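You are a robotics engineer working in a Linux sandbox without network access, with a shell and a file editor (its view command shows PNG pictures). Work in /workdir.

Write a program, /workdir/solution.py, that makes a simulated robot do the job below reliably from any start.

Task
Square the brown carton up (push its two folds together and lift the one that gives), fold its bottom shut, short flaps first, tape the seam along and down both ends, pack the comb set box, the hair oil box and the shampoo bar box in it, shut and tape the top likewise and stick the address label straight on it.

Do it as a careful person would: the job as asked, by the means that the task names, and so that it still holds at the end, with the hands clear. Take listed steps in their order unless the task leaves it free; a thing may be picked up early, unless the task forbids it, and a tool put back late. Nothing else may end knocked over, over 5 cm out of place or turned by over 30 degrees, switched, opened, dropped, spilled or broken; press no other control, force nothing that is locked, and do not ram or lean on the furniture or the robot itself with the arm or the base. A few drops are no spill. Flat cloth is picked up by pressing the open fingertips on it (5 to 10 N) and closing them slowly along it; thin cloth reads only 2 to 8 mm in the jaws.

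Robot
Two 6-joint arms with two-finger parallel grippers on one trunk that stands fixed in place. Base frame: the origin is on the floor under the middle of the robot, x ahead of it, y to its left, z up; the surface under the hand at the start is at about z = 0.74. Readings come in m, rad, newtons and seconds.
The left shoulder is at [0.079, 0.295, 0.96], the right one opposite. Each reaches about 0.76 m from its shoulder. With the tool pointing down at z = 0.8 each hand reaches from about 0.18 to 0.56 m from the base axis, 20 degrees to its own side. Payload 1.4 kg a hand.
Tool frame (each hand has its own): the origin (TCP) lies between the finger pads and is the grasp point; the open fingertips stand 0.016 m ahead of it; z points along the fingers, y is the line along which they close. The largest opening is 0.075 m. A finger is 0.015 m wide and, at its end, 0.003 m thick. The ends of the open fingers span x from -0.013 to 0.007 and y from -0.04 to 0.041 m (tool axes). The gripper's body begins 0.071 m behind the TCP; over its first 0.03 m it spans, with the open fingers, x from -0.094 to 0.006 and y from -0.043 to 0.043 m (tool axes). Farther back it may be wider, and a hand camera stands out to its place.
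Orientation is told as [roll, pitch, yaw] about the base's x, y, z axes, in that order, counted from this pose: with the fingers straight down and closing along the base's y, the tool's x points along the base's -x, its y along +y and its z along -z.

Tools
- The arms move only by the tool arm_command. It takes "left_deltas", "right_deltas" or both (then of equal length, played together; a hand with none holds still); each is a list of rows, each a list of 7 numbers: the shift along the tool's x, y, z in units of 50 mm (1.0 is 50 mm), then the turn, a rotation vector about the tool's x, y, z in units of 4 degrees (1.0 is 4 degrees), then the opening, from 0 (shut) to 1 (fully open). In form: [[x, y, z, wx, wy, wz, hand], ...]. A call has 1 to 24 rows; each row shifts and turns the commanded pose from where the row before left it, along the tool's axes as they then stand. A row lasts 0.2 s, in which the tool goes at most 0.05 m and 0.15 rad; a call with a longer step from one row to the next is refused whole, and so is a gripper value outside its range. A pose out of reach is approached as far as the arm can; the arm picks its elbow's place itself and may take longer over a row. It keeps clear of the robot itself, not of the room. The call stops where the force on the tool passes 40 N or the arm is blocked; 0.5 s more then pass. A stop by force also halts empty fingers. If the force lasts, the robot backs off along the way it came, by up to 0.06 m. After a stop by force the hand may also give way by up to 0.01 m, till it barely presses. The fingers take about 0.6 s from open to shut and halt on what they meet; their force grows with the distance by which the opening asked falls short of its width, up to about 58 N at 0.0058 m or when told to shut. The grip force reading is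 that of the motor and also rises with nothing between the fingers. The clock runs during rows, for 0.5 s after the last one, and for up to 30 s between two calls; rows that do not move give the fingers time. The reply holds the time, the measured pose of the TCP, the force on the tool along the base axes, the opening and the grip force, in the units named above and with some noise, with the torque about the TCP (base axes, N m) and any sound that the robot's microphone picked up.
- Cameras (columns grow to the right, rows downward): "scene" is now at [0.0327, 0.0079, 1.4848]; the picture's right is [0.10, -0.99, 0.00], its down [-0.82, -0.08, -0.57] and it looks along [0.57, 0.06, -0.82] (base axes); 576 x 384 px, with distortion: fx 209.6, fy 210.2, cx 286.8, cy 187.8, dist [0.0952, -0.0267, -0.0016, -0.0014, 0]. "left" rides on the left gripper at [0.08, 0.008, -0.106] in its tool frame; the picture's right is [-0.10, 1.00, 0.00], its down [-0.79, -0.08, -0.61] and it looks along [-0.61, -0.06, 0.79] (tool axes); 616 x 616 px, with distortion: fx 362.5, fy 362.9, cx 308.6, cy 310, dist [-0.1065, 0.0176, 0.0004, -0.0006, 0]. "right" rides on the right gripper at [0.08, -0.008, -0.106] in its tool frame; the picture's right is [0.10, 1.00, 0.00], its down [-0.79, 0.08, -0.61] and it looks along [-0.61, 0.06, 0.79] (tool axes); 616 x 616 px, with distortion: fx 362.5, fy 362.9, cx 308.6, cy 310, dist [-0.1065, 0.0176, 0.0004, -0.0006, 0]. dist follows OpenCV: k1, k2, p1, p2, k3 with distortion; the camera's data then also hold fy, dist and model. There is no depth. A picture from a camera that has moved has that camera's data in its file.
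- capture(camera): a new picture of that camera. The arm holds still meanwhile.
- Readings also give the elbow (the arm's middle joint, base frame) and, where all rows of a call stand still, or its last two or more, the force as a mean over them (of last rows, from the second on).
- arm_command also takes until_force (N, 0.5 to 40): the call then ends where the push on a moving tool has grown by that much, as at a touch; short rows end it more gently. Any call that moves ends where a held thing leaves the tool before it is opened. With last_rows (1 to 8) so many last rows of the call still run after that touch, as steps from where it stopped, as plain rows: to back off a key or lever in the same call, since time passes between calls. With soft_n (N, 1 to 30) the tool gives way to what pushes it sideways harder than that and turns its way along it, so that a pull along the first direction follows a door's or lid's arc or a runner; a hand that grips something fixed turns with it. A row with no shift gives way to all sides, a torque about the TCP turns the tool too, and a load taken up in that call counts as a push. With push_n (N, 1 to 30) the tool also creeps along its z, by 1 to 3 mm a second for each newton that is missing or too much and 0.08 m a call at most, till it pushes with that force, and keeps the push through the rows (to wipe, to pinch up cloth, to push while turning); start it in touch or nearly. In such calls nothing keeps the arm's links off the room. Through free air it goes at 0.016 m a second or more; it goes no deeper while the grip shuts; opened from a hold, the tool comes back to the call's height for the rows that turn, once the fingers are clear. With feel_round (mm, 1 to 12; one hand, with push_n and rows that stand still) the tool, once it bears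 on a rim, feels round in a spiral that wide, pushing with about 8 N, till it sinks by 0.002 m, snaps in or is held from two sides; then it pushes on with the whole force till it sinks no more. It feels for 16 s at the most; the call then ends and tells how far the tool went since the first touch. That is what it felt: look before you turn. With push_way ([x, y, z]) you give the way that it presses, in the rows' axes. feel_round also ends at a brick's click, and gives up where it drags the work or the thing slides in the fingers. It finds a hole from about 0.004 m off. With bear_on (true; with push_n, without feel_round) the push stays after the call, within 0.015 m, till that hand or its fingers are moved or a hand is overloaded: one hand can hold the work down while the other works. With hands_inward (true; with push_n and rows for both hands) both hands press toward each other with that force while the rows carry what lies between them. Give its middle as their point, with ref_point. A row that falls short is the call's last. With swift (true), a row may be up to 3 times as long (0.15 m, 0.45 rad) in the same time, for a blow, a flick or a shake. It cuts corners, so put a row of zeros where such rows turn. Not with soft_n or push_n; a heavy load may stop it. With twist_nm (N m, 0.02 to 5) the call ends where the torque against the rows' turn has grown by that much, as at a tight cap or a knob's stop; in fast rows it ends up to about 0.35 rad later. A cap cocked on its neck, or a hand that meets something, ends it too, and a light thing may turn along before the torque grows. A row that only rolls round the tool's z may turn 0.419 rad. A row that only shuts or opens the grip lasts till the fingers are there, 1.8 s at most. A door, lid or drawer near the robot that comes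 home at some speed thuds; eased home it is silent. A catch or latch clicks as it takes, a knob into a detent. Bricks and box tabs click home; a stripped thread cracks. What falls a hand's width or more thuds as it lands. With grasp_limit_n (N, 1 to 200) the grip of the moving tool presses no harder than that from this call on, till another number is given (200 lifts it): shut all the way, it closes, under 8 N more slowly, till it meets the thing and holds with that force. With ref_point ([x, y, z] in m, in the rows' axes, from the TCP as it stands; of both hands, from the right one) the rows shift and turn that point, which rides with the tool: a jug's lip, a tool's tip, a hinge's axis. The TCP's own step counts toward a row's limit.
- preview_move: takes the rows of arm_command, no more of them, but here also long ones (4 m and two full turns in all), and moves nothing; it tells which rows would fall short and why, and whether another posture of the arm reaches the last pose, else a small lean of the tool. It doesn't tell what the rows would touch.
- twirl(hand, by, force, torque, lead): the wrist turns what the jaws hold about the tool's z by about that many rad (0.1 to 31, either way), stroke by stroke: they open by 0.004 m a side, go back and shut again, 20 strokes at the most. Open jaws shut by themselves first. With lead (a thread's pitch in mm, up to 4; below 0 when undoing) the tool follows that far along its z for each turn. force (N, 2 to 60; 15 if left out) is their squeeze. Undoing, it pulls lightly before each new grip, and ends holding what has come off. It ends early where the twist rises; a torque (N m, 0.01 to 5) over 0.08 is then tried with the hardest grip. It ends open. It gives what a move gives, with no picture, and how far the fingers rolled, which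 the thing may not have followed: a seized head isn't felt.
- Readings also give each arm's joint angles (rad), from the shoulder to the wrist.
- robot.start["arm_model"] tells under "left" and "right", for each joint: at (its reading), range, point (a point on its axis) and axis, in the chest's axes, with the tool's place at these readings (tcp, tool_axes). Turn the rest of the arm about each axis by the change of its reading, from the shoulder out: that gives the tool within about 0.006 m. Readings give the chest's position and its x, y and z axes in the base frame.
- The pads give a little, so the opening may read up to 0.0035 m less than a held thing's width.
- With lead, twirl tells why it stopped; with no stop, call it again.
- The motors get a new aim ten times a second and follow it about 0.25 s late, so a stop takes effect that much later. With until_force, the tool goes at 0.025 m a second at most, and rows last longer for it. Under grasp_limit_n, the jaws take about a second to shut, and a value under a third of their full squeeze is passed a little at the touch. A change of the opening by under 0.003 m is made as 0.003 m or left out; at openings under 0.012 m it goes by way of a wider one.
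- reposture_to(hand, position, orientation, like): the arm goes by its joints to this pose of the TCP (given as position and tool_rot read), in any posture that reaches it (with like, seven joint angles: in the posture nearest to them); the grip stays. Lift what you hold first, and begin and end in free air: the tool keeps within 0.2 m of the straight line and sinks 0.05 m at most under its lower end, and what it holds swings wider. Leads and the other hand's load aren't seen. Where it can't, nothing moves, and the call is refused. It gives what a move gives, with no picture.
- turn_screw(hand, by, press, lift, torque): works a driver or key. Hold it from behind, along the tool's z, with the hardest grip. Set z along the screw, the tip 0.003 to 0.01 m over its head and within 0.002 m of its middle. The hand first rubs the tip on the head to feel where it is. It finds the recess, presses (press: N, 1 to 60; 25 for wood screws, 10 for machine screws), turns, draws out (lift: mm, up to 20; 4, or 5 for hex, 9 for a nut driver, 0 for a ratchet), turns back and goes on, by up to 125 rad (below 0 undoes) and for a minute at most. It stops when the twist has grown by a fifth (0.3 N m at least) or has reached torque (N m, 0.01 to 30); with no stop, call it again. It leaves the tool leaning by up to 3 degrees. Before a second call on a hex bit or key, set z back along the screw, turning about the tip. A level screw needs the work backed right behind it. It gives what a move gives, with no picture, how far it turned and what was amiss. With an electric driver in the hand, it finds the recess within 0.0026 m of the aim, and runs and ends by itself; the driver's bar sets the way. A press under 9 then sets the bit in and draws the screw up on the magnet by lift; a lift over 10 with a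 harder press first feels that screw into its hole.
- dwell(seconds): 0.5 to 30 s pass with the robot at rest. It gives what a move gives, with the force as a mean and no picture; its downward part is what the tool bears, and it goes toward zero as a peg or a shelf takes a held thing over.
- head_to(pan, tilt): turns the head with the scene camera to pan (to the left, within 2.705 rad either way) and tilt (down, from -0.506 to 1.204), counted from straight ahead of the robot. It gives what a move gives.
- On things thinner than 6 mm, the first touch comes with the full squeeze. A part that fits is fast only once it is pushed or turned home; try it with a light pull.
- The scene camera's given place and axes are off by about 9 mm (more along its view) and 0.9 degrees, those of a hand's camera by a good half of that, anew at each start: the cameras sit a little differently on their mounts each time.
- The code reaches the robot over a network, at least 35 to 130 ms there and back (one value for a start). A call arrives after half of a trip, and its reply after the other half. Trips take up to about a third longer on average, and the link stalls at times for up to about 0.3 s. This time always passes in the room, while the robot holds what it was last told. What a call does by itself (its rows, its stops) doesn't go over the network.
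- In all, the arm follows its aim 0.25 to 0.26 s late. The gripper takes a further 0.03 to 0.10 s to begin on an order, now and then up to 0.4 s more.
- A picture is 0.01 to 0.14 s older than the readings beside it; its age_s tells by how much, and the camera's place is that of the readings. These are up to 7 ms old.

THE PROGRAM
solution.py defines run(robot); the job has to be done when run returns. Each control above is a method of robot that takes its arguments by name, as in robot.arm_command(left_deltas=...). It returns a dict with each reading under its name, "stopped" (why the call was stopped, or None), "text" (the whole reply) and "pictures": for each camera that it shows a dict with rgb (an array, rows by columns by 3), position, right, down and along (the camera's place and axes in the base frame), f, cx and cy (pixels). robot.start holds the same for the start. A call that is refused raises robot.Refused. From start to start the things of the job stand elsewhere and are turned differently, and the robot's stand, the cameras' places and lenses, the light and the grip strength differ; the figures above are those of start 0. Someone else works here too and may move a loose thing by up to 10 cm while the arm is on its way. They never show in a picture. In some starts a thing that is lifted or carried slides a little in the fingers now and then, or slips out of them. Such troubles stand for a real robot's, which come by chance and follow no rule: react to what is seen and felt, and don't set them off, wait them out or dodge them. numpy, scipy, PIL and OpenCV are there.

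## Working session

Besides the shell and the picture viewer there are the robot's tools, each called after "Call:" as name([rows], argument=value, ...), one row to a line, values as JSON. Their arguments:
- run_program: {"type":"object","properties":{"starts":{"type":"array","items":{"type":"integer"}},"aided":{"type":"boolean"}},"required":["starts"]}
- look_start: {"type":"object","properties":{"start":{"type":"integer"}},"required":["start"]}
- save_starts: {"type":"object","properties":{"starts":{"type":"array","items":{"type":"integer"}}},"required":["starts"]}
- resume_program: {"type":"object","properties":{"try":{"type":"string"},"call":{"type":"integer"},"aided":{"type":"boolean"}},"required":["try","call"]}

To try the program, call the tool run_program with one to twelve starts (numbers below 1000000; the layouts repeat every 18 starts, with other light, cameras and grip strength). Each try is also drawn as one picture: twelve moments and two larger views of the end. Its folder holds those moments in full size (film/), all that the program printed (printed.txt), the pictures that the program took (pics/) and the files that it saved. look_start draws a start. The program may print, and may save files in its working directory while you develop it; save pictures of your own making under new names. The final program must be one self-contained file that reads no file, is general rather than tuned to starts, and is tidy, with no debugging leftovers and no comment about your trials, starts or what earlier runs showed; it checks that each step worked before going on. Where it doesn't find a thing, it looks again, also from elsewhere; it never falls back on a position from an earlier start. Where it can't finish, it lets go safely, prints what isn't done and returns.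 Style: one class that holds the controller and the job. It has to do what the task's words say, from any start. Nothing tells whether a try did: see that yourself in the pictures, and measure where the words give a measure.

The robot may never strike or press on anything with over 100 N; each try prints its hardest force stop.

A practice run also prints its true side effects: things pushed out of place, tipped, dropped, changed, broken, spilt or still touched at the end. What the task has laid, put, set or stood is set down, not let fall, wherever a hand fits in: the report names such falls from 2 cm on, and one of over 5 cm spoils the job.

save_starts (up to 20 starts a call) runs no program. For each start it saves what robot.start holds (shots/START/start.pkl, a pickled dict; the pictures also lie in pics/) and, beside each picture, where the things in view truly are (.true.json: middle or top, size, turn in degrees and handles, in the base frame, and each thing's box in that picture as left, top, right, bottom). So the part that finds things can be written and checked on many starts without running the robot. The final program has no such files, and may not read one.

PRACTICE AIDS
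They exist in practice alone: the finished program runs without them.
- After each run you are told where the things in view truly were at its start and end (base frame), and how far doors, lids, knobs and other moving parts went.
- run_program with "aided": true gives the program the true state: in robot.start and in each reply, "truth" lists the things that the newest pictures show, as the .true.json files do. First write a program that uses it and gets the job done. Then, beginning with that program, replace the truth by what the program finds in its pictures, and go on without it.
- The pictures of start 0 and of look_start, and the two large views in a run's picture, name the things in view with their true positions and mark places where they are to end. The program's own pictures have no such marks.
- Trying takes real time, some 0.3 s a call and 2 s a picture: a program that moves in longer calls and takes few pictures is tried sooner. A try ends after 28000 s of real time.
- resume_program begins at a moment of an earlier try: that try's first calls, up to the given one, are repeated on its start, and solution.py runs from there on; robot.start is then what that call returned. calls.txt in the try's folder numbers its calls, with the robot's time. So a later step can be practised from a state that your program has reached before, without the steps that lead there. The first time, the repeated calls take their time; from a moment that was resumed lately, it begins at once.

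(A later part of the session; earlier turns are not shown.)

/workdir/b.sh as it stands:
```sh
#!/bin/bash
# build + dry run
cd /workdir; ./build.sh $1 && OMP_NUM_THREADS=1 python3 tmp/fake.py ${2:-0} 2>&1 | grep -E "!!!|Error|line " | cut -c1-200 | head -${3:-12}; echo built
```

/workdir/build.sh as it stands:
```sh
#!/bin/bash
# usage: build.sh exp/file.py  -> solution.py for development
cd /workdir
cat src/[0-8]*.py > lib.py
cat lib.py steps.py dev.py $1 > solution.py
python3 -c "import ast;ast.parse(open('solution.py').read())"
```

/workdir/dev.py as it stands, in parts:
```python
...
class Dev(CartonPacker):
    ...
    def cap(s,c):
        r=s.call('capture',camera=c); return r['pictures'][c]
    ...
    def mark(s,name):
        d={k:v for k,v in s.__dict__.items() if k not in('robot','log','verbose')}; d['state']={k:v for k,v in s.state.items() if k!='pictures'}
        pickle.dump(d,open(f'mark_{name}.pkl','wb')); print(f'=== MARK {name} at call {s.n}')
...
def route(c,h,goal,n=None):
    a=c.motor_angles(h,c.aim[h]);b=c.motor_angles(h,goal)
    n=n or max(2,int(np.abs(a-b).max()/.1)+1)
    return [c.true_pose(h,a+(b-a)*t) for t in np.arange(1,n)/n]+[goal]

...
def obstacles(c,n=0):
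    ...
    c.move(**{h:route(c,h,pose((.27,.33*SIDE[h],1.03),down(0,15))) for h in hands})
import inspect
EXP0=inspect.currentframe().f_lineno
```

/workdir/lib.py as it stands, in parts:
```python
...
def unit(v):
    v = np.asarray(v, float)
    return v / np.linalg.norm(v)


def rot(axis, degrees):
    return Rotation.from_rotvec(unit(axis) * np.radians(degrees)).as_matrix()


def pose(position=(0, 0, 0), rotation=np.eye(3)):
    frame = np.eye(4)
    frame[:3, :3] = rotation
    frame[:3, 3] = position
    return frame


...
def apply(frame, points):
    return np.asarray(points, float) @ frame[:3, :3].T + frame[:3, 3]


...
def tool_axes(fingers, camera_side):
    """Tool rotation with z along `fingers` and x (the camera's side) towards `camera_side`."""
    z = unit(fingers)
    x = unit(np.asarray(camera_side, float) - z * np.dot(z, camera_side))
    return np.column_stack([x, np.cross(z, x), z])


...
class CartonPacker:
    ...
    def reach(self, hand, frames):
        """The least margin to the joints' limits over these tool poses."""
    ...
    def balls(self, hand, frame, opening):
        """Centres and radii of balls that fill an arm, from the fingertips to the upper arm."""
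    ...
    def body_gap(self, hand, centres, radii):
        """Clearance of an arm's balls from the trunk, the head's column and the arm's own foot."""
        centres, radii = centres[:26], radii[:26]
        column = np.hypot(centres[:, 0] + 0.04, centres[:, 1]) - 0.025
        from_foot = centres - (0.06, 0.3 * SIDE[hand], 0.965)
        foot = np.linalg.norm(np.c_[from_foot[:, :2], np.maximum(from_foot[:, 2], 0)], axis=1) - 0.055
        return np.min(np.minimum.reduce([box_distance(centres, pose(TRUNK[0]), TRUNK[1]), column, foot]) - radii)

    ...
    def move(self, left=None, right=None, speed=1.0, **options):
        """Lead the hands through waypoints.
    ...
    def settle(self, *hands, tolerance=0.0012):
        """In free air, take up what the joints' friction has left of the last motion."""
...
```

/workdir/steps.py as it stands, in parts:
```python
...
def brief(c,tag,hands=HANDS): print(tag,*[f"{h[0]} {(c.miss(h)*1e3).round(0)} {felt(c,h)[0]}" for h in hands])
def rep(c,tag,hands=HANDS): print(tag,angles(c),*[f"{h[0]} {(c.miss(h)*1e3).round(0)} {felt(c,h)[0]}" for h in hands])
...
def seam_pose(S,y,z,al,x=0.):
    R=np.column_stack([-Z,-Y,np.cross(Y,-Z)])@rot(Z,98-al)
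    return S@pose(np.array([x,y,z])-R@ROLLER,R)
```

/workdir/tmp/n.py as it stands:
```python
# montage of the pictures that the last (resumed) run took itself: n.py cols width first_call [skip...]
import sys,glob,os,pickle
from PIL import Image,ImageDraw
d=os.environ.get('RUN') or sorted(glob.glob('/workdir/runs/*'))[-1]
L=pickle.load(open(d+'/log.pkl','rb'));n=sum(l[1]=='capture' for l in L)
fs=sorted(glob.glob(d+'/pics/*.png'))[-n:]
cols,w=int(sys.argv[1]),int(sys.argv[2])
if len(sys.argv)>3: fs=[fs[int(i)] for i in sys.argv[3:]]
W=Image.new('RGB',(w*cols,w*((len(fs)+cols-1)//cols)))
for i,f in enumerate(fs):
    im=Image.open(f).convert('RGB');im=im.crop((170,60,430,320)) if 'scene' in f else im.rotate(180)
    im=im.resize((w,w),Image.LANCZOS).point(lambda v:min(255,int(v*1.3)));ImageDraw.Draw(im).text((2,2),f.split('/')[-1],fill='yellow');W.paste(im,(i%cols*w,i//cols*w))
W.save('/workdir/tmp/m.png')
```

View /workdir/runs/049_start0/film.png

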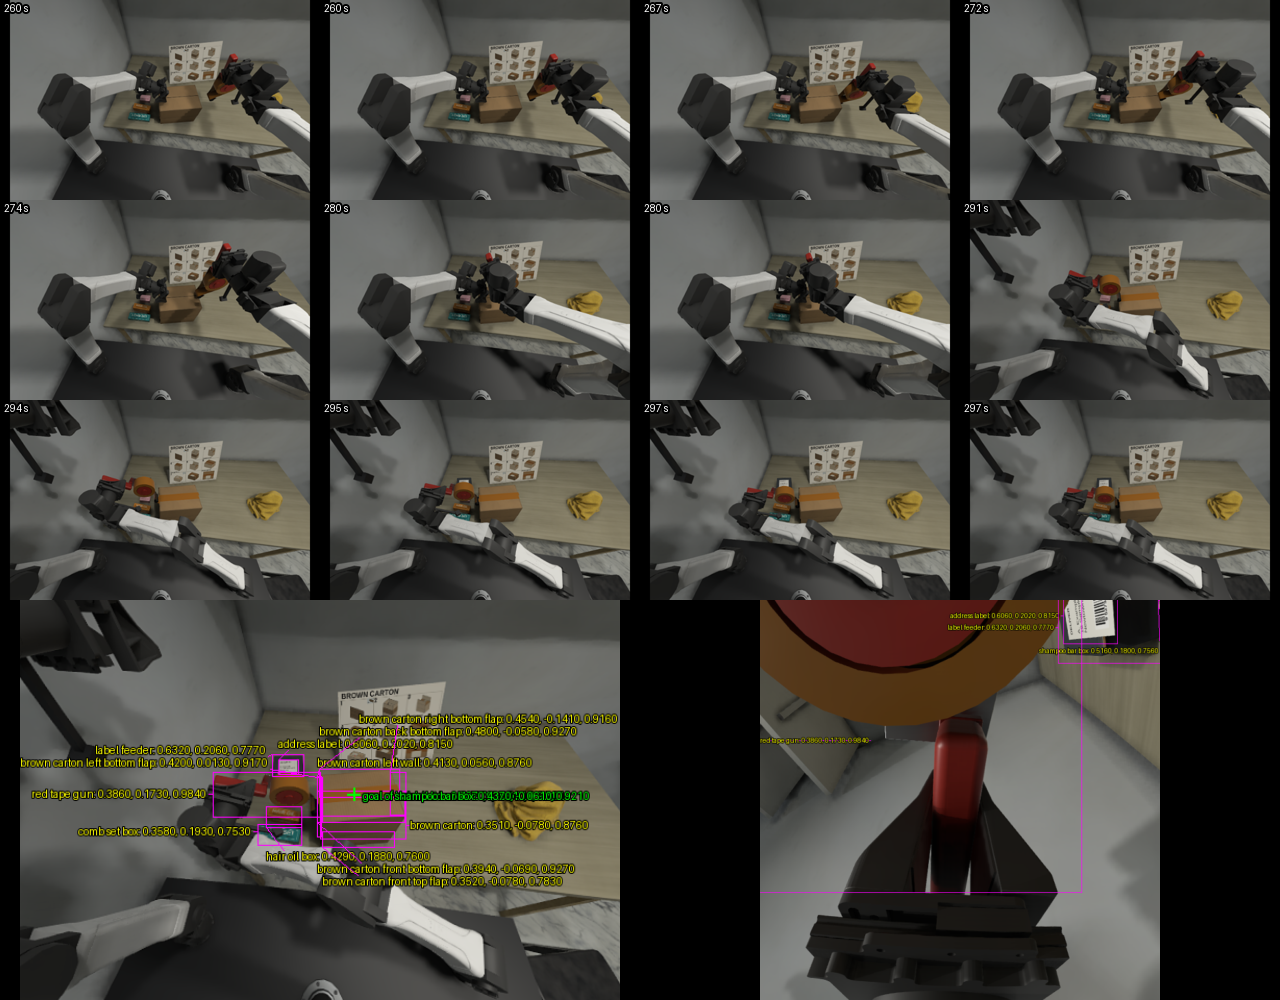

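View /workdir/tmp/m.png

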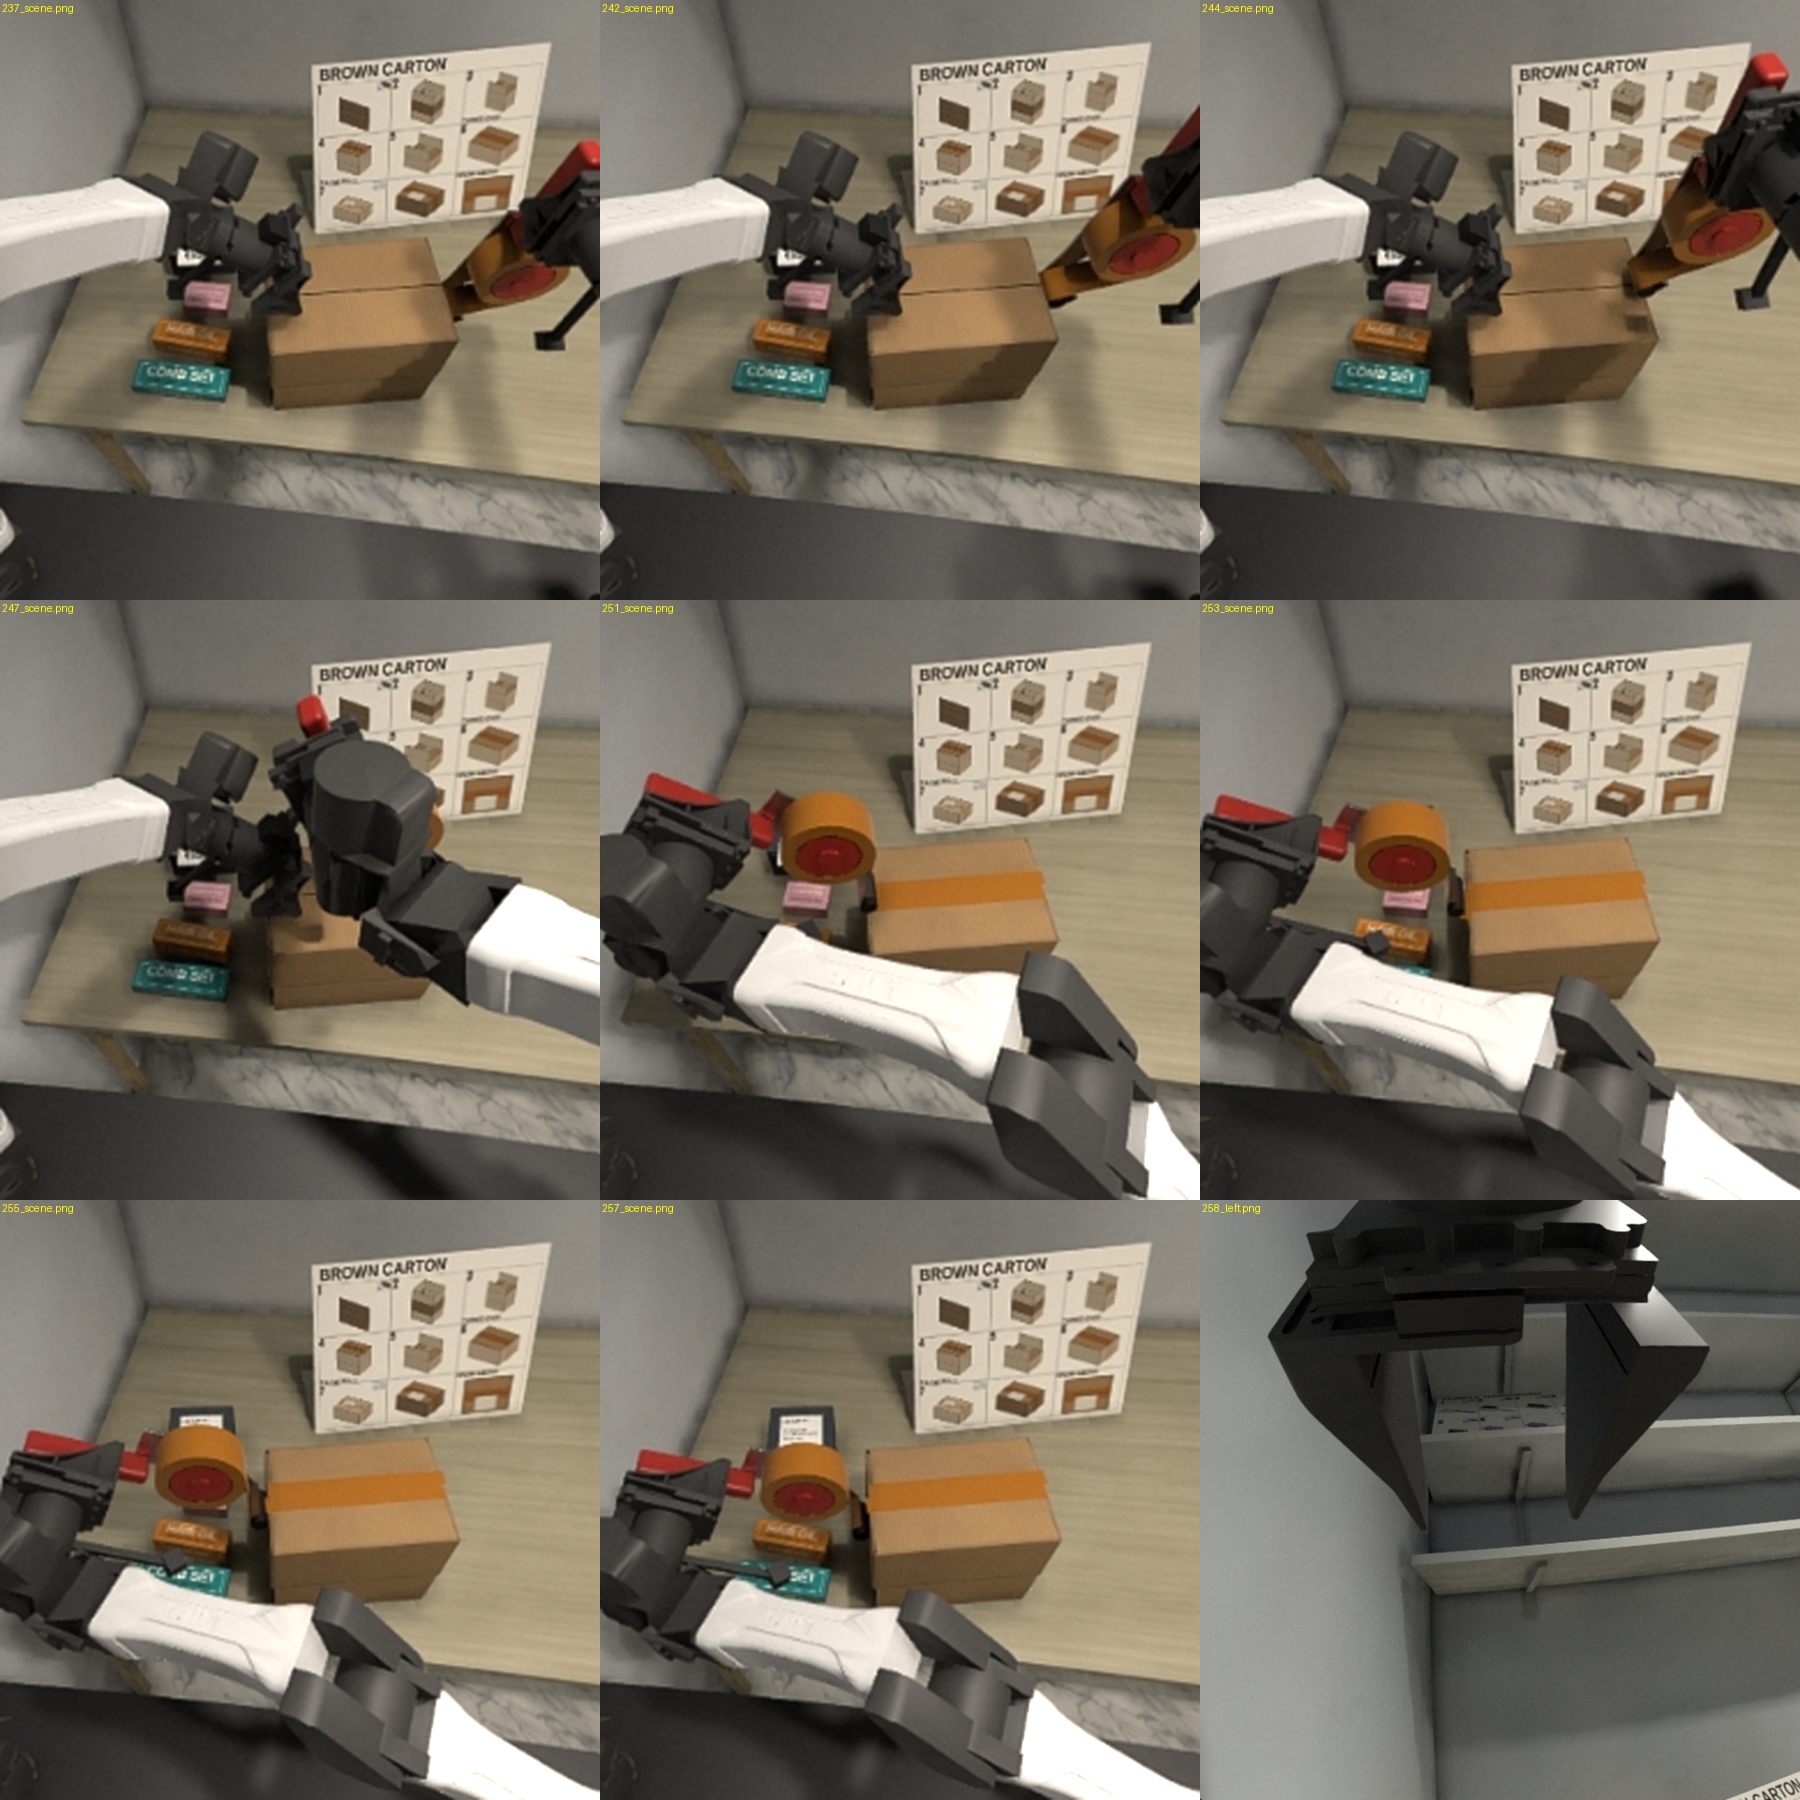

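```bash
cd /workdir && cat exp/t1.py; echo; cat runs/047_start0/printed.txt | cut -c1-220; echo ------; cat runs/048_start0/printed.txt | cut -c1-220; ls runs/048_start0; diff <(sed -n '/^RESUME/,$p' runs/048_start0/solution.py 2>/dev/null) exp/t2.py | head -60
```

```text
RESUME='045_start0 ready'
def experiment(c):
    c.verbose=False;obstacles(c)
    for k in('roll','head','handle'): del c.obstacles[k]
    S=pose((.436,-.0585,.74),rot(Z,11));H=.1865;g=c.g;A=S[:3,:3]
    def hold(z,y=.08): return S@tip_at((0,y,H+z),rot(X,-50)@down(-90,0))
    c.move(left=[(f,.075) for f in route(c,'left',hold(.08))]);c.move(left=hold(.06));c.settle('left')
    c.move(left=[(hold(.04),-3*Z),(hold(.02),-8*Z),(hold(.006),-14*Z,.06)],speed=.5);rep(c,'held',['left'])
    c.mark('held')
    def gun(y,z,al,fy=0,fz=0): return seam_pose(S,y,z,al)@g,A@(0,fy,fz)
    c.move(right=gun(-.15,H-.055,86));c.settle('right')
    c.move(right=gun(-.135,H-.055,86,4),speed=.3);rep(c,'wall')
    c.move(right=gun(-.135,H,86,3),speed=.3);rep(c,'edge')
    c.move(right=[gun(-.131,H+.015,86,1,0),gun(-.11,H+.02,84,0,0)],speed=.3);rep(c,'over')
    c.move(right=gun(-.11,H+.014,80,0,-5),speed=.3);rep(c,'down')
    for y in(-.07,-.02):
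        c.move(right=gun(y,H+.014,75,1,-6),speed=.3);rep(c,y)
    c.cap('left');c.mark('mid')
    c.move(right=gun(-.02,H+.08,75),speed=.3);rep(c,'lift');c.cap('left')
    c.move(left=(hold(.08),0*Z),speed=.5);rep(c,'let go');c.cap('left')

held W=87.8 bb=89 fb=90 lb=98 lt=1 rb=100 C=[0.351, -0.075, 0.876] -79.0/90 l [-1. -1. -1.] [  0.5  -0.9 -15.1]
=== MARK held at call 183
wall W=87.8 bb=89 fb=90 ft=1 lb=98 lt=1 rb=100 C=[0.351, -0.074, 0.876] -79.0/90 l [-1. -2. -1.] [  0.6  -1.  -15.2] r [-1.  3. -1.] [-0.4  3.8 -0.3]
edge W=87.8 bb=89 fb=90 ft=1 lb=98 lt=1 rb=100 C=[0.351, -0.074, 0.876] -79.0/90 l [-1. -1. -1.] [  0.5  -0.8 -15.1] r [2. 7. 5.] [-2.2  2.4  1.4]
over W=87.8 bb=90 fb=90 ft=1 lb=98 lt=1 rb=100 C=[0.351, -0.074, 0.876] -79.0/90 l [-1. -2. -1.] [  0.5  -0.8 -15.1] r [-1.  0. -3.] [-0.  -0.1 -0.3]
down W=87.8 bb=90 fb=90 ft=1 lb=98 lt=1 rb=100 C=[0.351, -0.074, 0.876] -79.0/90 l [-3. -2. -1.] [  0.7  -0.9 -15.4] r [-3. -1. -5.] [ 1.3 -0.2 -5.5]
-0.07 W=87.8 bb=90 fb=90 ft=1 lb=98 lt=1 rb=100 C=[0.351, -0.074, 0.876] -79.0/90 l [-3. -2. -1.] [  0.7  -0.9 -15.4] r [-2.  6. -4.] [-0.7  0.5 -4.3]
-0.02 W=87.8 bb=90 fb=90 ft=1 lb=98 lt=1 rb=100 C=[0.351, -0.074, 0.876] -79.0/90 l [-3. -2. -1.] [  0.7  -0.9 -15.4] r [-2.  7. -4.] [-0.2  0.6 -5.6]
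=== MARK mid at call 201
lift W=87.8 bb=90 fb=90 ft=1 lb=98 lt=1 rb=100 C=[0.351, -0.074, 0.876] -79.0/90 l [-3. -2. -1.] [  0.7  -0.9 -15.4] r [-0.  4.  1.] [ 0.5 -0.2 -0.9]
let go W=87.8 bb=90 fb=90 ft=1 lb=98 lt=1 rb=100 C=[0.351, -0.074, 0.876] -79.0/90 l [ 0.  1. -1.] [-0.7  0.6  1.3] r [-0.  5.  1.] [ 0.4 -0.2 -0.8]
------
   #189 heard: rip
(86, 6) l [-2. -2. -1.] [  0.6  -0.7 -15.2] r [-1. 16.  2.] [-0.2  4.8 -0.9]
   #190 heard: rip
up l [-2. -2. -1.] [  0.6  -0.7 -15.3] r [-3. 16. -1.] [-3.4  4.3  2.5]
off W=87.8 bb=90 fb=90 ft=1 lb=98 lt=1 rb=99 C=[0.353, -0.066, 0.876] -76.0/90
   #193 heard: snap
   #198 heard: rip
(100, 3) l [-3. -2. -1.] [  0.7  -0.9 -15.5] r [-4. 13.  0.] [-2.2  1.2  1.9]
up l [-3. -2. -1.] [  0.7  -0.9 -15.5] r [-3. 13.  2.] [-3.3  0.8  3.1]
off W=87.8 bb=90 fb=90 ft=1 lb=98 lt=1 rb=99 C=[0.354, -0.066, 0.876] -76.0/90
(115, 3) l [-3. -2. -1.] [  0.6  -0.8 -15.4] r [-5. 13.  4.] [-1.4  1.1  0.8]
up l [-3. -2. -1.] [  0.6  -0.8 -15.4] r [-5. 13.  2.] [-3.1  0.   2.8]
off W=87.8 bb=90 fb=90 ft=1 lb=98 lt=1 rb=99 C=[0.353, -0.066, 0.876] -76.0/90
(130, 3) l [-3. -2. -1.] [  0.7  -0.9 -15.5] r [-8. 12.  5.] [-0.5  1.6  0.2]
up l [-3. -2. -1.] [  0.7  -0.9 -15.5] r [-7. 12.  1.] [-0.8  1.5  0.1]
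off W=87.8 bb=90 fb=90 ft=1 lb=98 lt=1 rb=99 C=[0.353, -0.065, 0.876] -76.0/90
(115, 6) l [-3. -2. -1.] [  0.7  -0.9 -15.5] r [-10.  15.   3.] [-0.3  4.9 -0.4]
up l [-3. -2. -1.] [  0.7  -0.8 -15.4] r [-10.  15.   1.] [-1.9  3.8  1.3]
off W=87.8 bb=90 fb=90 ft=1 lb=98 lt=1 rb=99 C=[0.353, -0.065, 0.876] -76.0/90
calls.txt
film
film.png
log.pkl
pics
printed.txt
solution.py
7,11c7,26
<     for al,f in((86,6),(100,3),(115,3),(130,3),(115,6)):
<         c.move(right=gun(-.15,H-.045,al));c.settle('right')
<         c.move(right=gun(-.135,H-.045,al,f),speed=.3);brief(c,(al,f))
<         c.move(right=gun(-.135,H-.015,al,f),speed=.3);brief(c,'up')
<         c.move(right=gun(-.16,H-.015,al),speed=.3);rep(c,'off',[])
---
>     al=105
>     c.move(right=gun(-.15,H-.065,al));c.settle('right')
>     c.move(right=gun(-.136,H-.065,al),speed=.2);brief(c,'at')
>     for f in(1,2,3,4):
>         c.move(right=gun(-.136,H-.065,al,f),speed=.2);brief(c,f)
>     rep(c,'pressed')
>     for z in(.05,.035,.02,.005):
>         c.move(right=gun(-.136,H-z,al,3.5),speed=.2);brief(c,z)
>     rep(c,'edge')
>     c.move(right=[gun(-.131,H+.015,100,1,0),gun(-.115,H+.02,95,0,0)],speed=.3);rep(c,'over')
>     c.move(right=gun(-.115,H+.014,90,0,-4),speed=.3);brief(c,'down')
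>     c.move(right=gun(-.02,H+.014,72,1,-5),speed=.3);rep(c,'mid')
>     c.mark('mid')
>     c.move(left=[(shifted(c.aim['left'],(0,0,.03)),0*Z),shifted(c.aim['left'],(0,.1,.08))]);c.move(left=route(c,'left',pose((.36,.3,1.33),down(0,75))))
>     c.move(right=gun(.11,H+.014,45,1,-5),speed=.3);rep(c,'end',['right'])
>     c.mark('end')
>     c.move(right=[gun(.125,H+.012,42,0,-2),gun(.137,H+.003,40,0,0)],speed=.3);rep(c,'corner',['right'])
>     c.move(right=gun(.137,H-.03,35,-1,0),speed=.3);rep(c,'down',['right'])
>     c.move(right=gun(.137,H-.06,35,-1,0),speed=.3);rep(c,'down',['right'])
>     c.mark('down');c.cap('left')
```

```bash
cd /workdir && cat exp/g3.py; cat src/20_calib.py | head -80; cat tmp/z.py; cat tmp/fake.py
```

```text
RESUME='025_start0 laid'
def experiment(c):
    c.verbose=False
    grip=pose((-.075,-.018,.024),down(0,10)); Gi=inverse(grip)
    def T(x,z,phi,y=-.14): return gun_pose((x,y,.752+.012+z),-X,Z,phi)@grip
    def rep(t): print(t,'miss',(c.miss('right')*1e3).round(1),'felt',felt(c,'right')[0],'w',c.width('right'),c.state['stopped'] or '')
    R=down(-80,40)
    c.move(left=[(tip_at((.47,.03,.80),down(-60,30)),0*Z),(tip_at((.48,-.03,.80),R),.075),tip_at((.48,-.03,.755),R)]);c.move(left=(tip_at((.48,-.03,.745),R),-12*Z))
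    c.cap('left')
    c.move(right=(T(.46,.04,-20),0*Z),speed=.3);rep('lift');c.cap('left')
    c.mark('lifted')
    c.move(right=[T(.47,.04,10),T(.47,0,10)],speed=.5);c.move(right=[-15*Z]*5);rep('press');c.cap('left')
    for x in(.46,.44,.42,.40):
        c.move(right=T(x,0,10),speed=.2);rep(x)
    c.cap('left');print(angles(c))
    c.mark('laid')
    # ------------------------------------------------------------------ cameras

    @staticmethod
    def given_frame(picture):
        u, _, v = np.linalg.svd(np.column_stack([picture["right"], picture["down"], picture["along"]]))
        return pose(picture["position"], u @ v)

    def look(self, camera):
        return self.as_view(camera, self.call("capture", camera=camera)["pictures"][camera])

    def as_view(self, camera, picture):
        view = {"camera": camera, "rgb": np.asarray(picture["rgb"], np.uint8), "given": self.given_frame(picture),
                "dist": np.array(picture.get("dist", np.zeros(5)), float),
                "lens": np.array([[picture["f"], 0, picture["cx"]], [0, picture.get("fy", picture["f"]), picture["cy"]], [0, 0, 1]])}
        if camera in HANDS:
            view["q"] = self.joints_for(camera, view["given"] @ inverse(self.mount[camera]))[0]
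        view["frame"] = self.camera_frame(view, self.errors[camera])
        return view

    def camera_frame(self, view, errors):
        camera = view["camera"]
        base = self.true_pose(camera, view["q"], errors) @ self.mount[camera] if camera in HANDS else view["given"]
        return base @ pose(errors[-6:-3], cv2.Rodrigues(errors[-3:])[0])

    @staticmethod
    def project(view, points):
        """Pixels of points; NaN for those behind or far beside the camera."""
        local = apply(inverse(view["frame"]), points)
        with np.errstate(divide="ignore", invalid="ignore"):
            x, y = local[..., 0] / local[..., 2], local[..., 1] / local[..., 2]
            r2 = np.where((local[..., 2] > 0.01) & (x * x + y * y < 3.2), x * x + y * y, np.nan)
        k1, k2, p1, p2, k3 = view["dist"]
        radial = 1 + r2 * (k1 + r2 * (k2 + r2 * k3))
        bent = np.stack([x * radial + 2 * p1 * x * y + p2 * (r2 + 2 * x * x), y * radial + p1 * (r2 + 2 * y * y) + 2 * p2 * x * y], -1)
        return bent * np.diag(view["lens"])[:2] + view["lens"][:2, 2]

    @staticmethod
    def sight_lines(view, pixels):
        """Unit directions of pixels, in the camera's axes."""
        pixels = np.asarray(pixels, float).reshape(-1, 1, 2)
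        flat = cv2.undistortPointsIter(pixels, view["lens"], view["dist"], None, None, (3, 30, 1e-9))[:, 0]
        lines = np.column_stack([flat, np.ones(len(flat))])
        return lines / np.linalg.norm(lines, axis=1, keepdims=True)

    def on_level(self, view, pixels, height):
        """Where pixels lie if they show things at this height."""
        lines = self.sight_lines(view, pixels) @ view["frame"][:3, :3].T
        return view["frame"][:3, 3] + lines * ((height - view["frame"][2, 3]) / np.minimum(lines[:, 2:], -1e-3))

    # ------------------------------------------------------------------ self-calibration

    def tracks(self, views):
        """Features seen in three or more views: for each sighting its view, its feature and its sight line."""
        sift, equalise, lines, codes = cv2.SIFT_create(2000, contrastThreshold=0.015), cv2.createCLAHE(3, (6, 6)), [], []
        for view in views:
            zoom = 2 if view["camera"] == "scene" else 1
            grey = equalise.apply(cv2.cvtColor(view["rgb"], cv2.COLOR_RGB2GRAY))
            keys, code = sift.detectAndCompute(cv2.resize(grey, None, fx=zoom, fy=zoom, interpolation=cv2.INTER_CUBIC), None)
            lines.append(self.sight_lines(view, (np.array([k.pt for k in keys]) + 0.25) / zoom - 0.5))
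            codes.append(np.sqrt(code / code.sum(1, keepdims=True)))
        first, links = np.cumsum([0] + [len(c) for c in codes]), [np.zeros((0, 2), int)]
        for i, j in itertools.combinations(range(len(views)), 2):
            likeness = codes[i] @ codes[j].T
            rows, best = np.arange(len(likeness)), likeness.argmax(1)
            mutual, top = likeness.argmax(0)[best] == rows, likeness[rows, best]
            likeness[rows, best] = 0
            moved = np.linalg.norm(lines[i] - lines[j][best], axis=1) > 0.012
            rows = rows[mutual & moved & (1 - top < 0.64 * (1 - likeness.max(1)))]
            if len(rows) < 12:
                continue
            a, b = lines[i][rows], lines[j][best[rows]]
            inliers = cv2.findEssentialMat(a[:, :2] / a[:, 2:], b[:, :2] / b[:, 2:], np.eye(3), cv2.RANSAC, 0.999, 0.003)[1]
            if inliers is not None and inliers.sum() >= 12:
                rows = rows[inliers[:, 0] > 0]
                links.append(np.column_stack([first[i] + rows, first[j] + best[rows]]))
        links = np.vstack(links)
        feature = connected_components(coo_matrix((np.ones(len(links)), links.T), (first[-1],) * 2), directed=False)[1]
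        seen_in = np.repeat(np.arange(len(views)), np.diff(first))
        counts = np.zeros((feature.max() + 1, len(views)), int)
        np.add.at(counts, (feature, seen_in), 1)
import sys,glob,os
from PIL import Image,ImageDraw
# z.py cols x0 y0 x1 y1 scale gain pics...  (coordinates in the rotated picture)
d=os.environ.get('RUN') or sorted(glob.glob('/workdir/runs/*'))[-1]
cols,x0,y0,x1,y1=map(int,sys.argv[1:6]);k=float(sys.argv[6]);g=float(sys.argv[7]);ims=[]
for i in sys.argv[8:]:
    fs=sorted(glob.glob(d+'/pics/*_'+i+'.png'))[1:] if not i.isdigit() else glob.glob(d+f'/pics/{int(i):03d}_*.png')
    for f in fs:
        im=Image.open(f).convert('RGB')
        if 'scene' not in f: im=im.rotate(180)
        im=im.crop((x0,y0,x1,y1)).resize((int((x1-x0)*k),int((y1-y0)*k)),Image.LANCZOS).point(lambda v:min(255,int(v*g)));ImageDraw.Draw(im).text((2,2),f.split('/')[-1],fill='yellow');ims.append(im)
w,h=ims[0].size;W=Image.new('RGB',(w*cols,h*((len(ims)+cols-1)//cols)))
for i,im in enumerate(ims):W.paste(im,(i%cols*w,i//cols*h))
W.save('/workdir/tmp/m.png')
# dry run of solution.py against a kinematic dummy, to catch unreachable poses and typos
import sys,pickle,runpy,numpy as np,os
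from scipy.spatial.transform import Rotation as Ro
os.makedirs('/tmp/fake',exist_ok=True); os.chdir('/tmp/fake')
class Fake:
    Refused=Exception
    def __init__(s,n):
        s.start=pickle.load(open(f'/workdir/shots/{n}/start.pkl','rb')); import glob,json; s.start['truth']=[t for f in glob.glob(f'/workdir/shots/{n}/pics/*.true.json') for t in json.load(open(f))['things']]; s.st=dict(s.start); s.st['text']='time_s'
    def arm_command(s,**k):
        s.st=dict(s.st)
        for h in('left','right'):
            R0=np.diag([-1.,1,-1]);p=np.array(s.st[h+'_position']);R=Ro.from_euler('xyz',s.st[h+'_tool_rot']).as_matrix()@R0
            for r in k.get(h+'_deltas',[]):
                p=p+R@np.array(r[:3])*.05; R=R@Ro.from_rotvec(np.radians(np.array(r[3:6])*4)).as_matrix(); s.st[h+'_gripper_width']=r[6]*.075
            s.st[h+'_position']=list(p); s.st[h+'_tool_rot']=list(Ro.from_matrix(R@R0).as_euler('xyz'))
        return s.st
    def capture(s,camera): return dict(stopped=None,text='',pictures={camera:s.start['pictures'][camera]})
    def __getattr__(s,n): return lambda **k:s.st
g=runpy.run_path('/workdir/solution.py'); g['Dev'].verbose=False; g['Dev'].strict=False
g['run'](Fake(int(sys.argv[1]) if len(sys.argv)>1 else 0))
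```

```bash
cd /workdir && cat >> dev.py.new <<'EOF'
EOF
rm -f dev.py.new
python3 - <<'EOF'
s=open('/workdir/dev.py').read()
s=s.replace("import inspect\n","""def peek_pose(c,h,target,direction,dist=.2):
    d=unit(direction);best=None
    for a in range(0,360,10):
        R0=tool_axes(d,unit(np.cross(d,(.3,.5,.8))))@rot(Z,a)@rot(Y,18)
        T=pose(np.asarray(target)-dist*d-R0@(.08,0,-.106),R0);m=c.reach(h,[T])
        B=c.balls(h,T,.075);m=min(m,.3,10*c.body_gap(h,*B),10*(B[0][:,2]-B[1]-.76).min())-.02*(R0[:,0]@Z<0)
        if best is None or m>best[0]: best=m,T
    return best[1]
def peek(c,h,target,direction,dist=.2):
    c.move(**{h:[(f,.075) for f in route(c,h,peek_pose(c,h,target,direction,dist))]});c.cap(h)
import inspect
""")
open('/workdir/dev.py','w').write(s)
EOF
cat > exp/t3.py <<'EOF'
RESUME='049_start0 down'
def experiment(c):
    c.verbose=False;obstacles(c)
    for k in('roll','head','handle'): del c.obstacles[k]
    S=pose((.436,-.0605,.74),rot(Z,11));H=.1865;g=c.g;A=S[:3,:3]
    def gun(y,z,al,fy=0,fz=0): return seam_pose(S,y,z,al)@g,A@(0,fy,fz)
    c.move(right=gun(.17,H-.06,35),speed=.3);rep(c,'out',['right'])
    c.move(right=gun(.138,H-.06,35),speed=.3);rep(c,'in',['right'])
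    for al in(45,52,58,65,72,80):
        c.move(right=gun(.126+max(.012,-.0275*np.cos(np.radians(al+63))),H-.06,al),speed=.3);brief(c,al,['right'])
    rep(c,'tilted',['right'])
    c.move(right=gun(.18,H-.06,75),speed=.3);rep(c,'out',['right'])
    c.move(right=gun(.18,H+.06,70),speed=.3);rep(c,'up',['right'])
    c.move(right=gun(-.2,H+.08,80));c.mark('away')
    peek(c,'left',apply(S,(0,.124,H-.03)),(.25,-.8,-.55),.2)
    peek(c,'left',apply(S,(0,.124,H-.03)),(.7,-.3,-.55),.2)
EOF
./b.sh exp/t3.py
```

```text
!!! UNREACHABLE right row 3 of 4 -0.12 [0.3791 0.2688 0.9894] [ 1.32  1.45  0.24 -0.01  2.78 -1.  ]
built
```

```bash
cd /workdir && sed -i 's/gun(.17,H-.06,35)/gun(.155,H-.06,40)/' exp/t3.py && ./b.sh exp/t3.py
```

```text
built
```

Call:
resume_program(try="049_start0", call=213, aided=true)

```text
start 0: the program ran to its end; ended at 325 s after 21 calls; force stops 0; side effects: post gun is still touched; picture: runs/050_start0/film.png
truly, at the start (base frame, m): brown carton middle [0.486, -0.035, 0.742], turned -89.0 degrees; comb set box middle [0.358, 0.193, 0.753], turned -91.0 degrees; brown carton inside top [0.441, -0.036, 0.828], turned -89.0 degrees; hair oil box middle [0.429, 0.188, 0.76], turned -95.0 degrees; shampoo bar box middle [0.516, 0.18, 0.756], turned -90.0 degrees; address label middle [0.606, 0.202, 0.815], turned -81.0 degrees; brown carton left bottom flap middle [0.395, -0.002, 0.749], turned to 0.0 degrees (shut 90.0, open 0.0); brown carton front bottom flap middle [0.392, -0.037, 0.742], turned to 0.0 degrees (shut 90.0, open 0.0); brown carton back bottom flap middle [0.396, -0.207, 0.752], turned to 0.0 degrees (shut 90.0, open 0.0); brown carton left wall middle [0.485, 0.0, 0.749], turned to 2.0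 degrees (shut 90.0, open 0.0); brown carton back wall middle [0.489, -0.205, 0.752], turned to 178.0 degrees (shut 90.0, open 0.0); label feeder middle [0.632, 0.206, 0.777], turned -81.0 degrees; brown carton left top flap middle [0.575, 0.002, 0.749], turned to 0.0 degrees (shut 90.0, open 0.0); brown carton front top flap middle [0.58, -0.033, 0.742], turned to 0.0 degrees (shut 90.0, open 0.0); brown carton back top flap middle [0.583, -0.203, 0.752], turned to 0.0 degrees (shut 90.0, open 0.0)
truly, at the end (base frame, m): brown carton middle [0.352, -0.08, 0.876], turned -78.0 degrees; comb set box middle [0.358, 0.193, 0.753], turned -91.0 degrees; brown carton inside top [0.437, -0.062, 0.921], turned -78.0 degrees; hair oil box middle [0.429, 0.188, 0.76], turned -95.0 degrees; shampoo bar box middle [0.516, 0.18, 0.756], turned -90.0 degrees; address label middle [0.606, 0.202, 0.815], turned -81.0 degrees; red tape gun middle [0.467, -0.261, 1.162], turned -72.0 degrees; brown carton left wall middle [0.413, 0.054, 0.876], turned to 87.9 degrees (shut 90.0, open 0.0); brown carton left bottom flap middle [0.42, 0.012, 0.917], turned to 97.8 degrees (shut 90.0, open 0.0); brown carton left top flap middle [0.414, 0.053, 0.787], turned to 1.1 degrees (shut 90.0, open 0.0); brown carton front bottom flap middle [0.394, -0.071, 0.927], turned to 90.4 degrees (shut 90.0, open 0.0); brown carton back bottom flap middle [0.481, -0.06, 0.927], turned to 90.1 degrees (shut 90.0, open 0.0); brown carton back wall middle [0.523, -0.051, 0.876], turned to 92.1 degrees (shut 90.0, open 0.0); brown carton front top flap middle [0.352, -0.08, 0.783], turned to 0.5 degrees (shut 90.0, open 0.0); brown carton right bottom flap middle [0.455, -0.143, 0.916], turned to 99.5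 degrees (shut 90.0, open 0.0); label feeder middle [0.632, 0.206, 0.777], turned -81.0 degrees
truly, parts that move: brown carton left bottom flap turns from 90 (shut) to 0 (open) degrees: 0 at the start, 0 to 97.8 on the way, 97.8 at the end; brown carton front bottom flap turns from 90 (shut) to 0 (open) degrees: 0 at the start, 0 to 90.5 on the way, 90.4 at the end; brown carton back bottom flap turns from 90 (shut) to 0 (open) degrees: 0 at the start, 0 to 90.1 on the way, 90.1 at the end; brown carton left wall turns from 90 (shut) to 0 (open) degrees: 2 at the start, 2 to 87.9 on the way, 87.9 at the end; brown carton back wall turns from 90 (shut) to 0 (open) degrees: 178 at the start, 92.1 to 178 on the way, 92.1 at the end; brown carton left top flap turns from 90 (shut) to 0 (open) degrees: 0 at the start, 0 to 1.1 on the way, 1.1 at the end; brown carton front top flap turns from 90 (shut) to 0 (open) degrees: 0 at the start, 0 to 0.5 on the way, 0.5 at the end; brown carton back top flap turns from 90 (shut) to 0 (open) degrees: 0 at the start, 0 to 1.4 on the way, 1.4 at the end
out W=87.9 bb=90 fb=90 lb=98 lt=1 rb=100 C=[0.351, -0.078, 0.876] -79.0/90 r [-1. -1. -0.] [-0.4  0.9  0.3]
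in W=87.9 bb=90 fb=90 lb=98 lt=1 rb=100 C=[0.351, -0.078, 0.876] -79.0/90 r [-0.  1.  3.] [0.1 0.3 0.2]
45 r [ 1.  3. -4.] [0.5 0.3 0. ]
52 r [ 1.  1. -2.] [ 0.5  0.2 -0.6]
58 r [ 1.  1. -3.] [ 0.6  0.  -0.8]
65 r [ 1.  2. -2.] [ 0.9  0.2 -0.6]
72 r [ 2.  5. -3.] [ 0.6  0.  -1. ]
80 r [ 2. 10.  2.] [ 1.  -0.1 -1.7]
tilted W=87.9 bb=90 fb=90 lb=98 lt=1 rb=100 C=[0.352, -0.08, 0.876] -78.0/90 r [ 2. 10.  2.] [ 1.  -0.1 -1.7]
out W=87.9 bb=90 fb=90 lb=98 lt=1 rb=100 C=[0.352, -0.08, 0.876] -78.0/90 r [2. 3. 3.] [-0.6 -0.1  0.1]
up W=87.9 bb=90 fb=90 lb=98 lt=1 rb=100 C=[0.352, -0.08, 0.876] -78.0/90 r [ 0. -0.  4.] [-0.2  0.1  0.5]
   #229 heard: snap
=== MARK away at call 229
```

```bash
cd /workdir && python3 tmp/n.py 4 450
```

```text
(no output)
```

View /workdir/tmp/m.png

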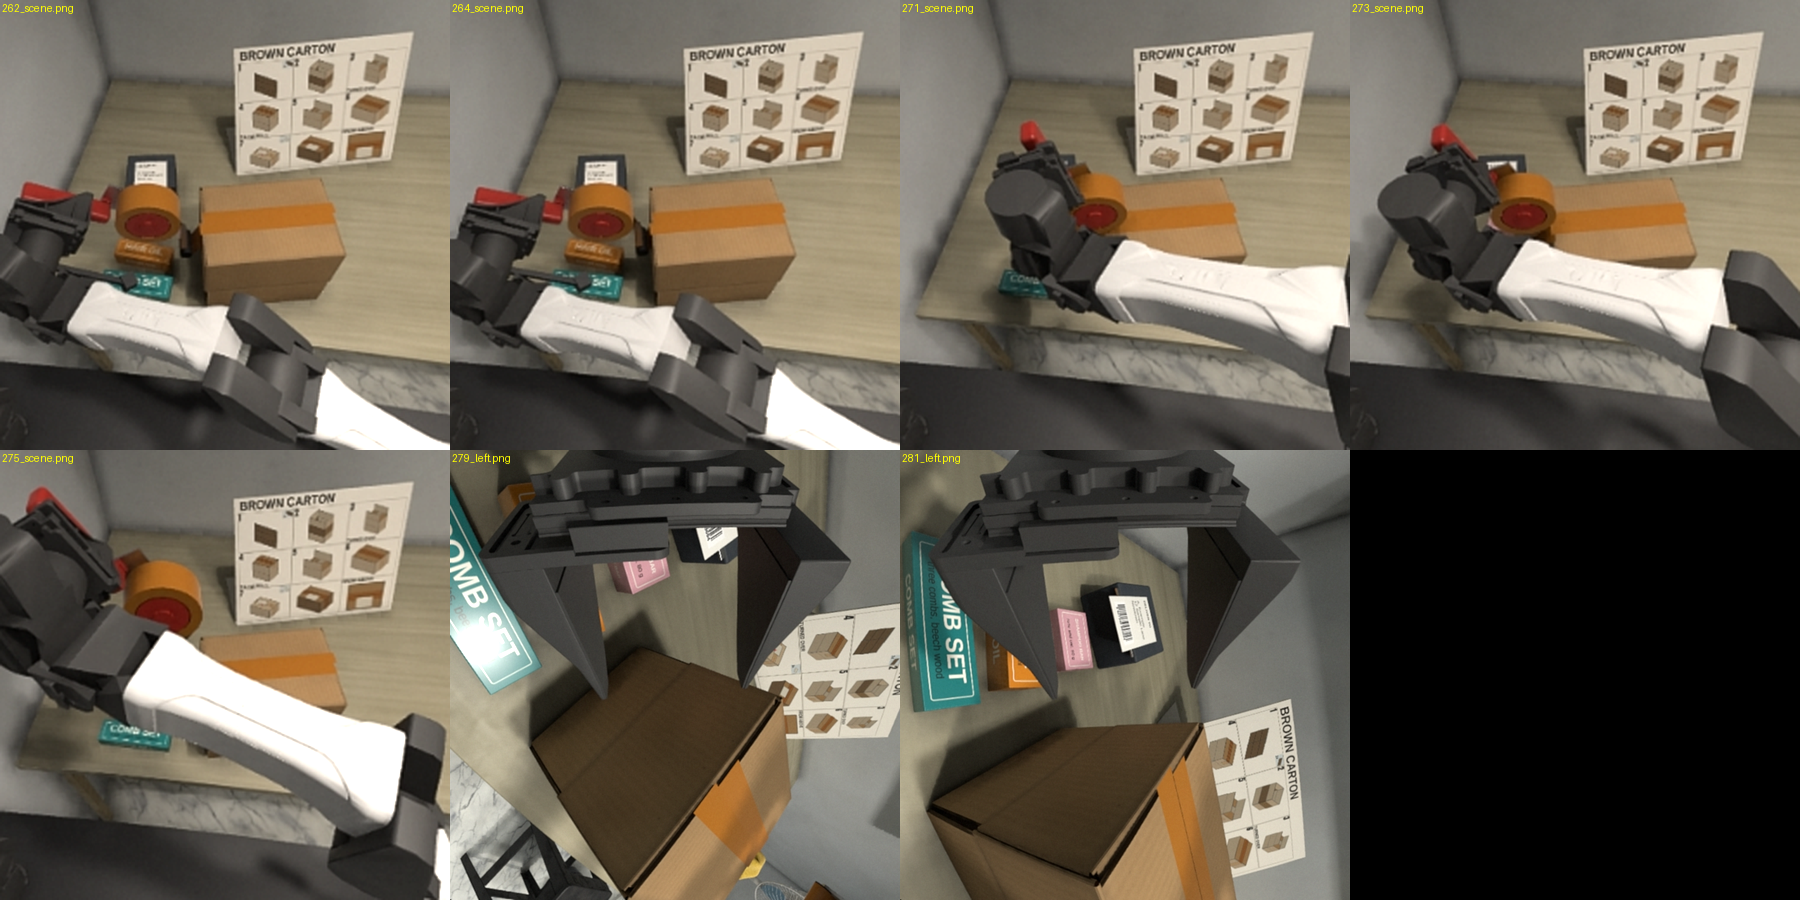

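```bash
cd /workdir && python3 tmp/z.py 2 200 330 500 616 2.8 1.5 279 281
```

```text
(no output)
```

View /workdir/tmp/m.png

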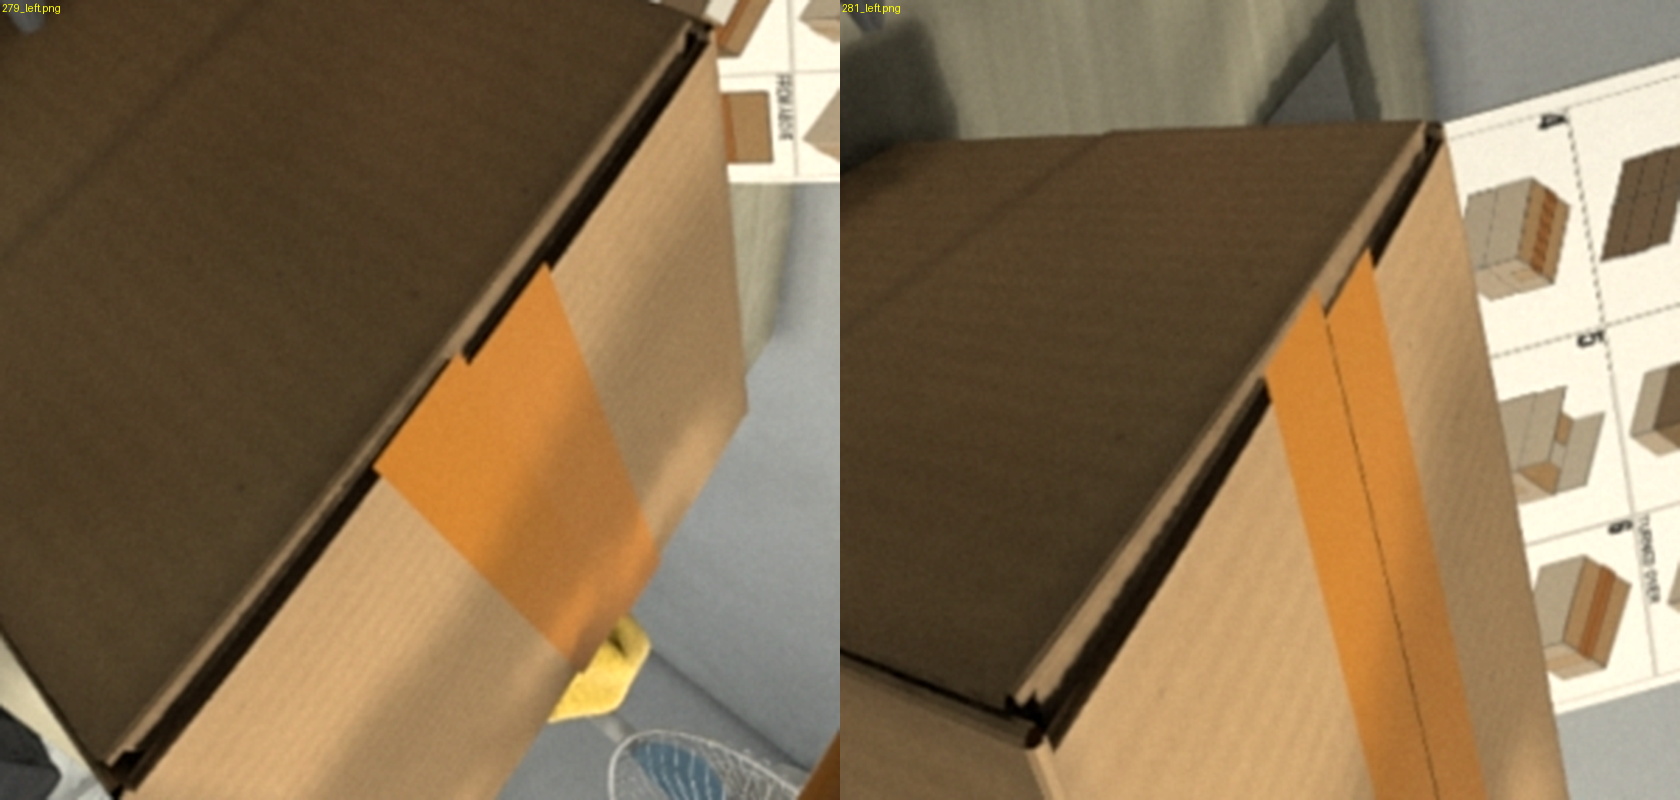

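```bash
cd /workdir
cat > exp/t4.py <<'EOF'
RESUME='047_start0 held'
def experiment(c):
    c.verbose=False;obstacles(c)
    for k in('roll','head','handle'): del c.obstacles[k]
    S=pose((.436,-.0585,.74),rot(Z,11));H=.1865;g=c.g;A=S[:3,:3]
    def gun(y,z,al,fy=0,fz=0): return seam_pose(S,y,z,al)@g,A@(0,fy,fz)
    al=100
    c.move(right=gun(-.15,H-.042,al));c.settle('right')
    c.move(right=gun(-.135,H-.042,al),speed=.2);brief(c,'at')
    for f in(1,2,3,4,5,6,7):
        c.move(right=gun(-.135,H-.042,al,f),speed=.2);rep(c,f)
        if 'rip' in c.log[-2][3]['text']: break
    for z in(.032,.022,.012,.004):
        c.move(right=gun(-.135,H-z,al,f+1),speed=.2);brief(c,z)
    rep(c,'edge')
    c.move(right=[gun(-.135,H-.004,al,0),gun(-.15,H,al)],speed=.3);rep(c,'off')
    c.move(right=gun(-.25,H+.05,al),speed=.3);rep(c,'off')
    c.move(right=gun(-.35,H+.05,al),speed=.3);rep(c,'off')
    c.move(right=route(c,'right',peek_pose(c,'right',apply(S,(0,-.124,H-.03)),(.3,.8,-.4),.33)));c.cap('right')
EOF
./b.sh exp/t4.py
```

```text
built
```

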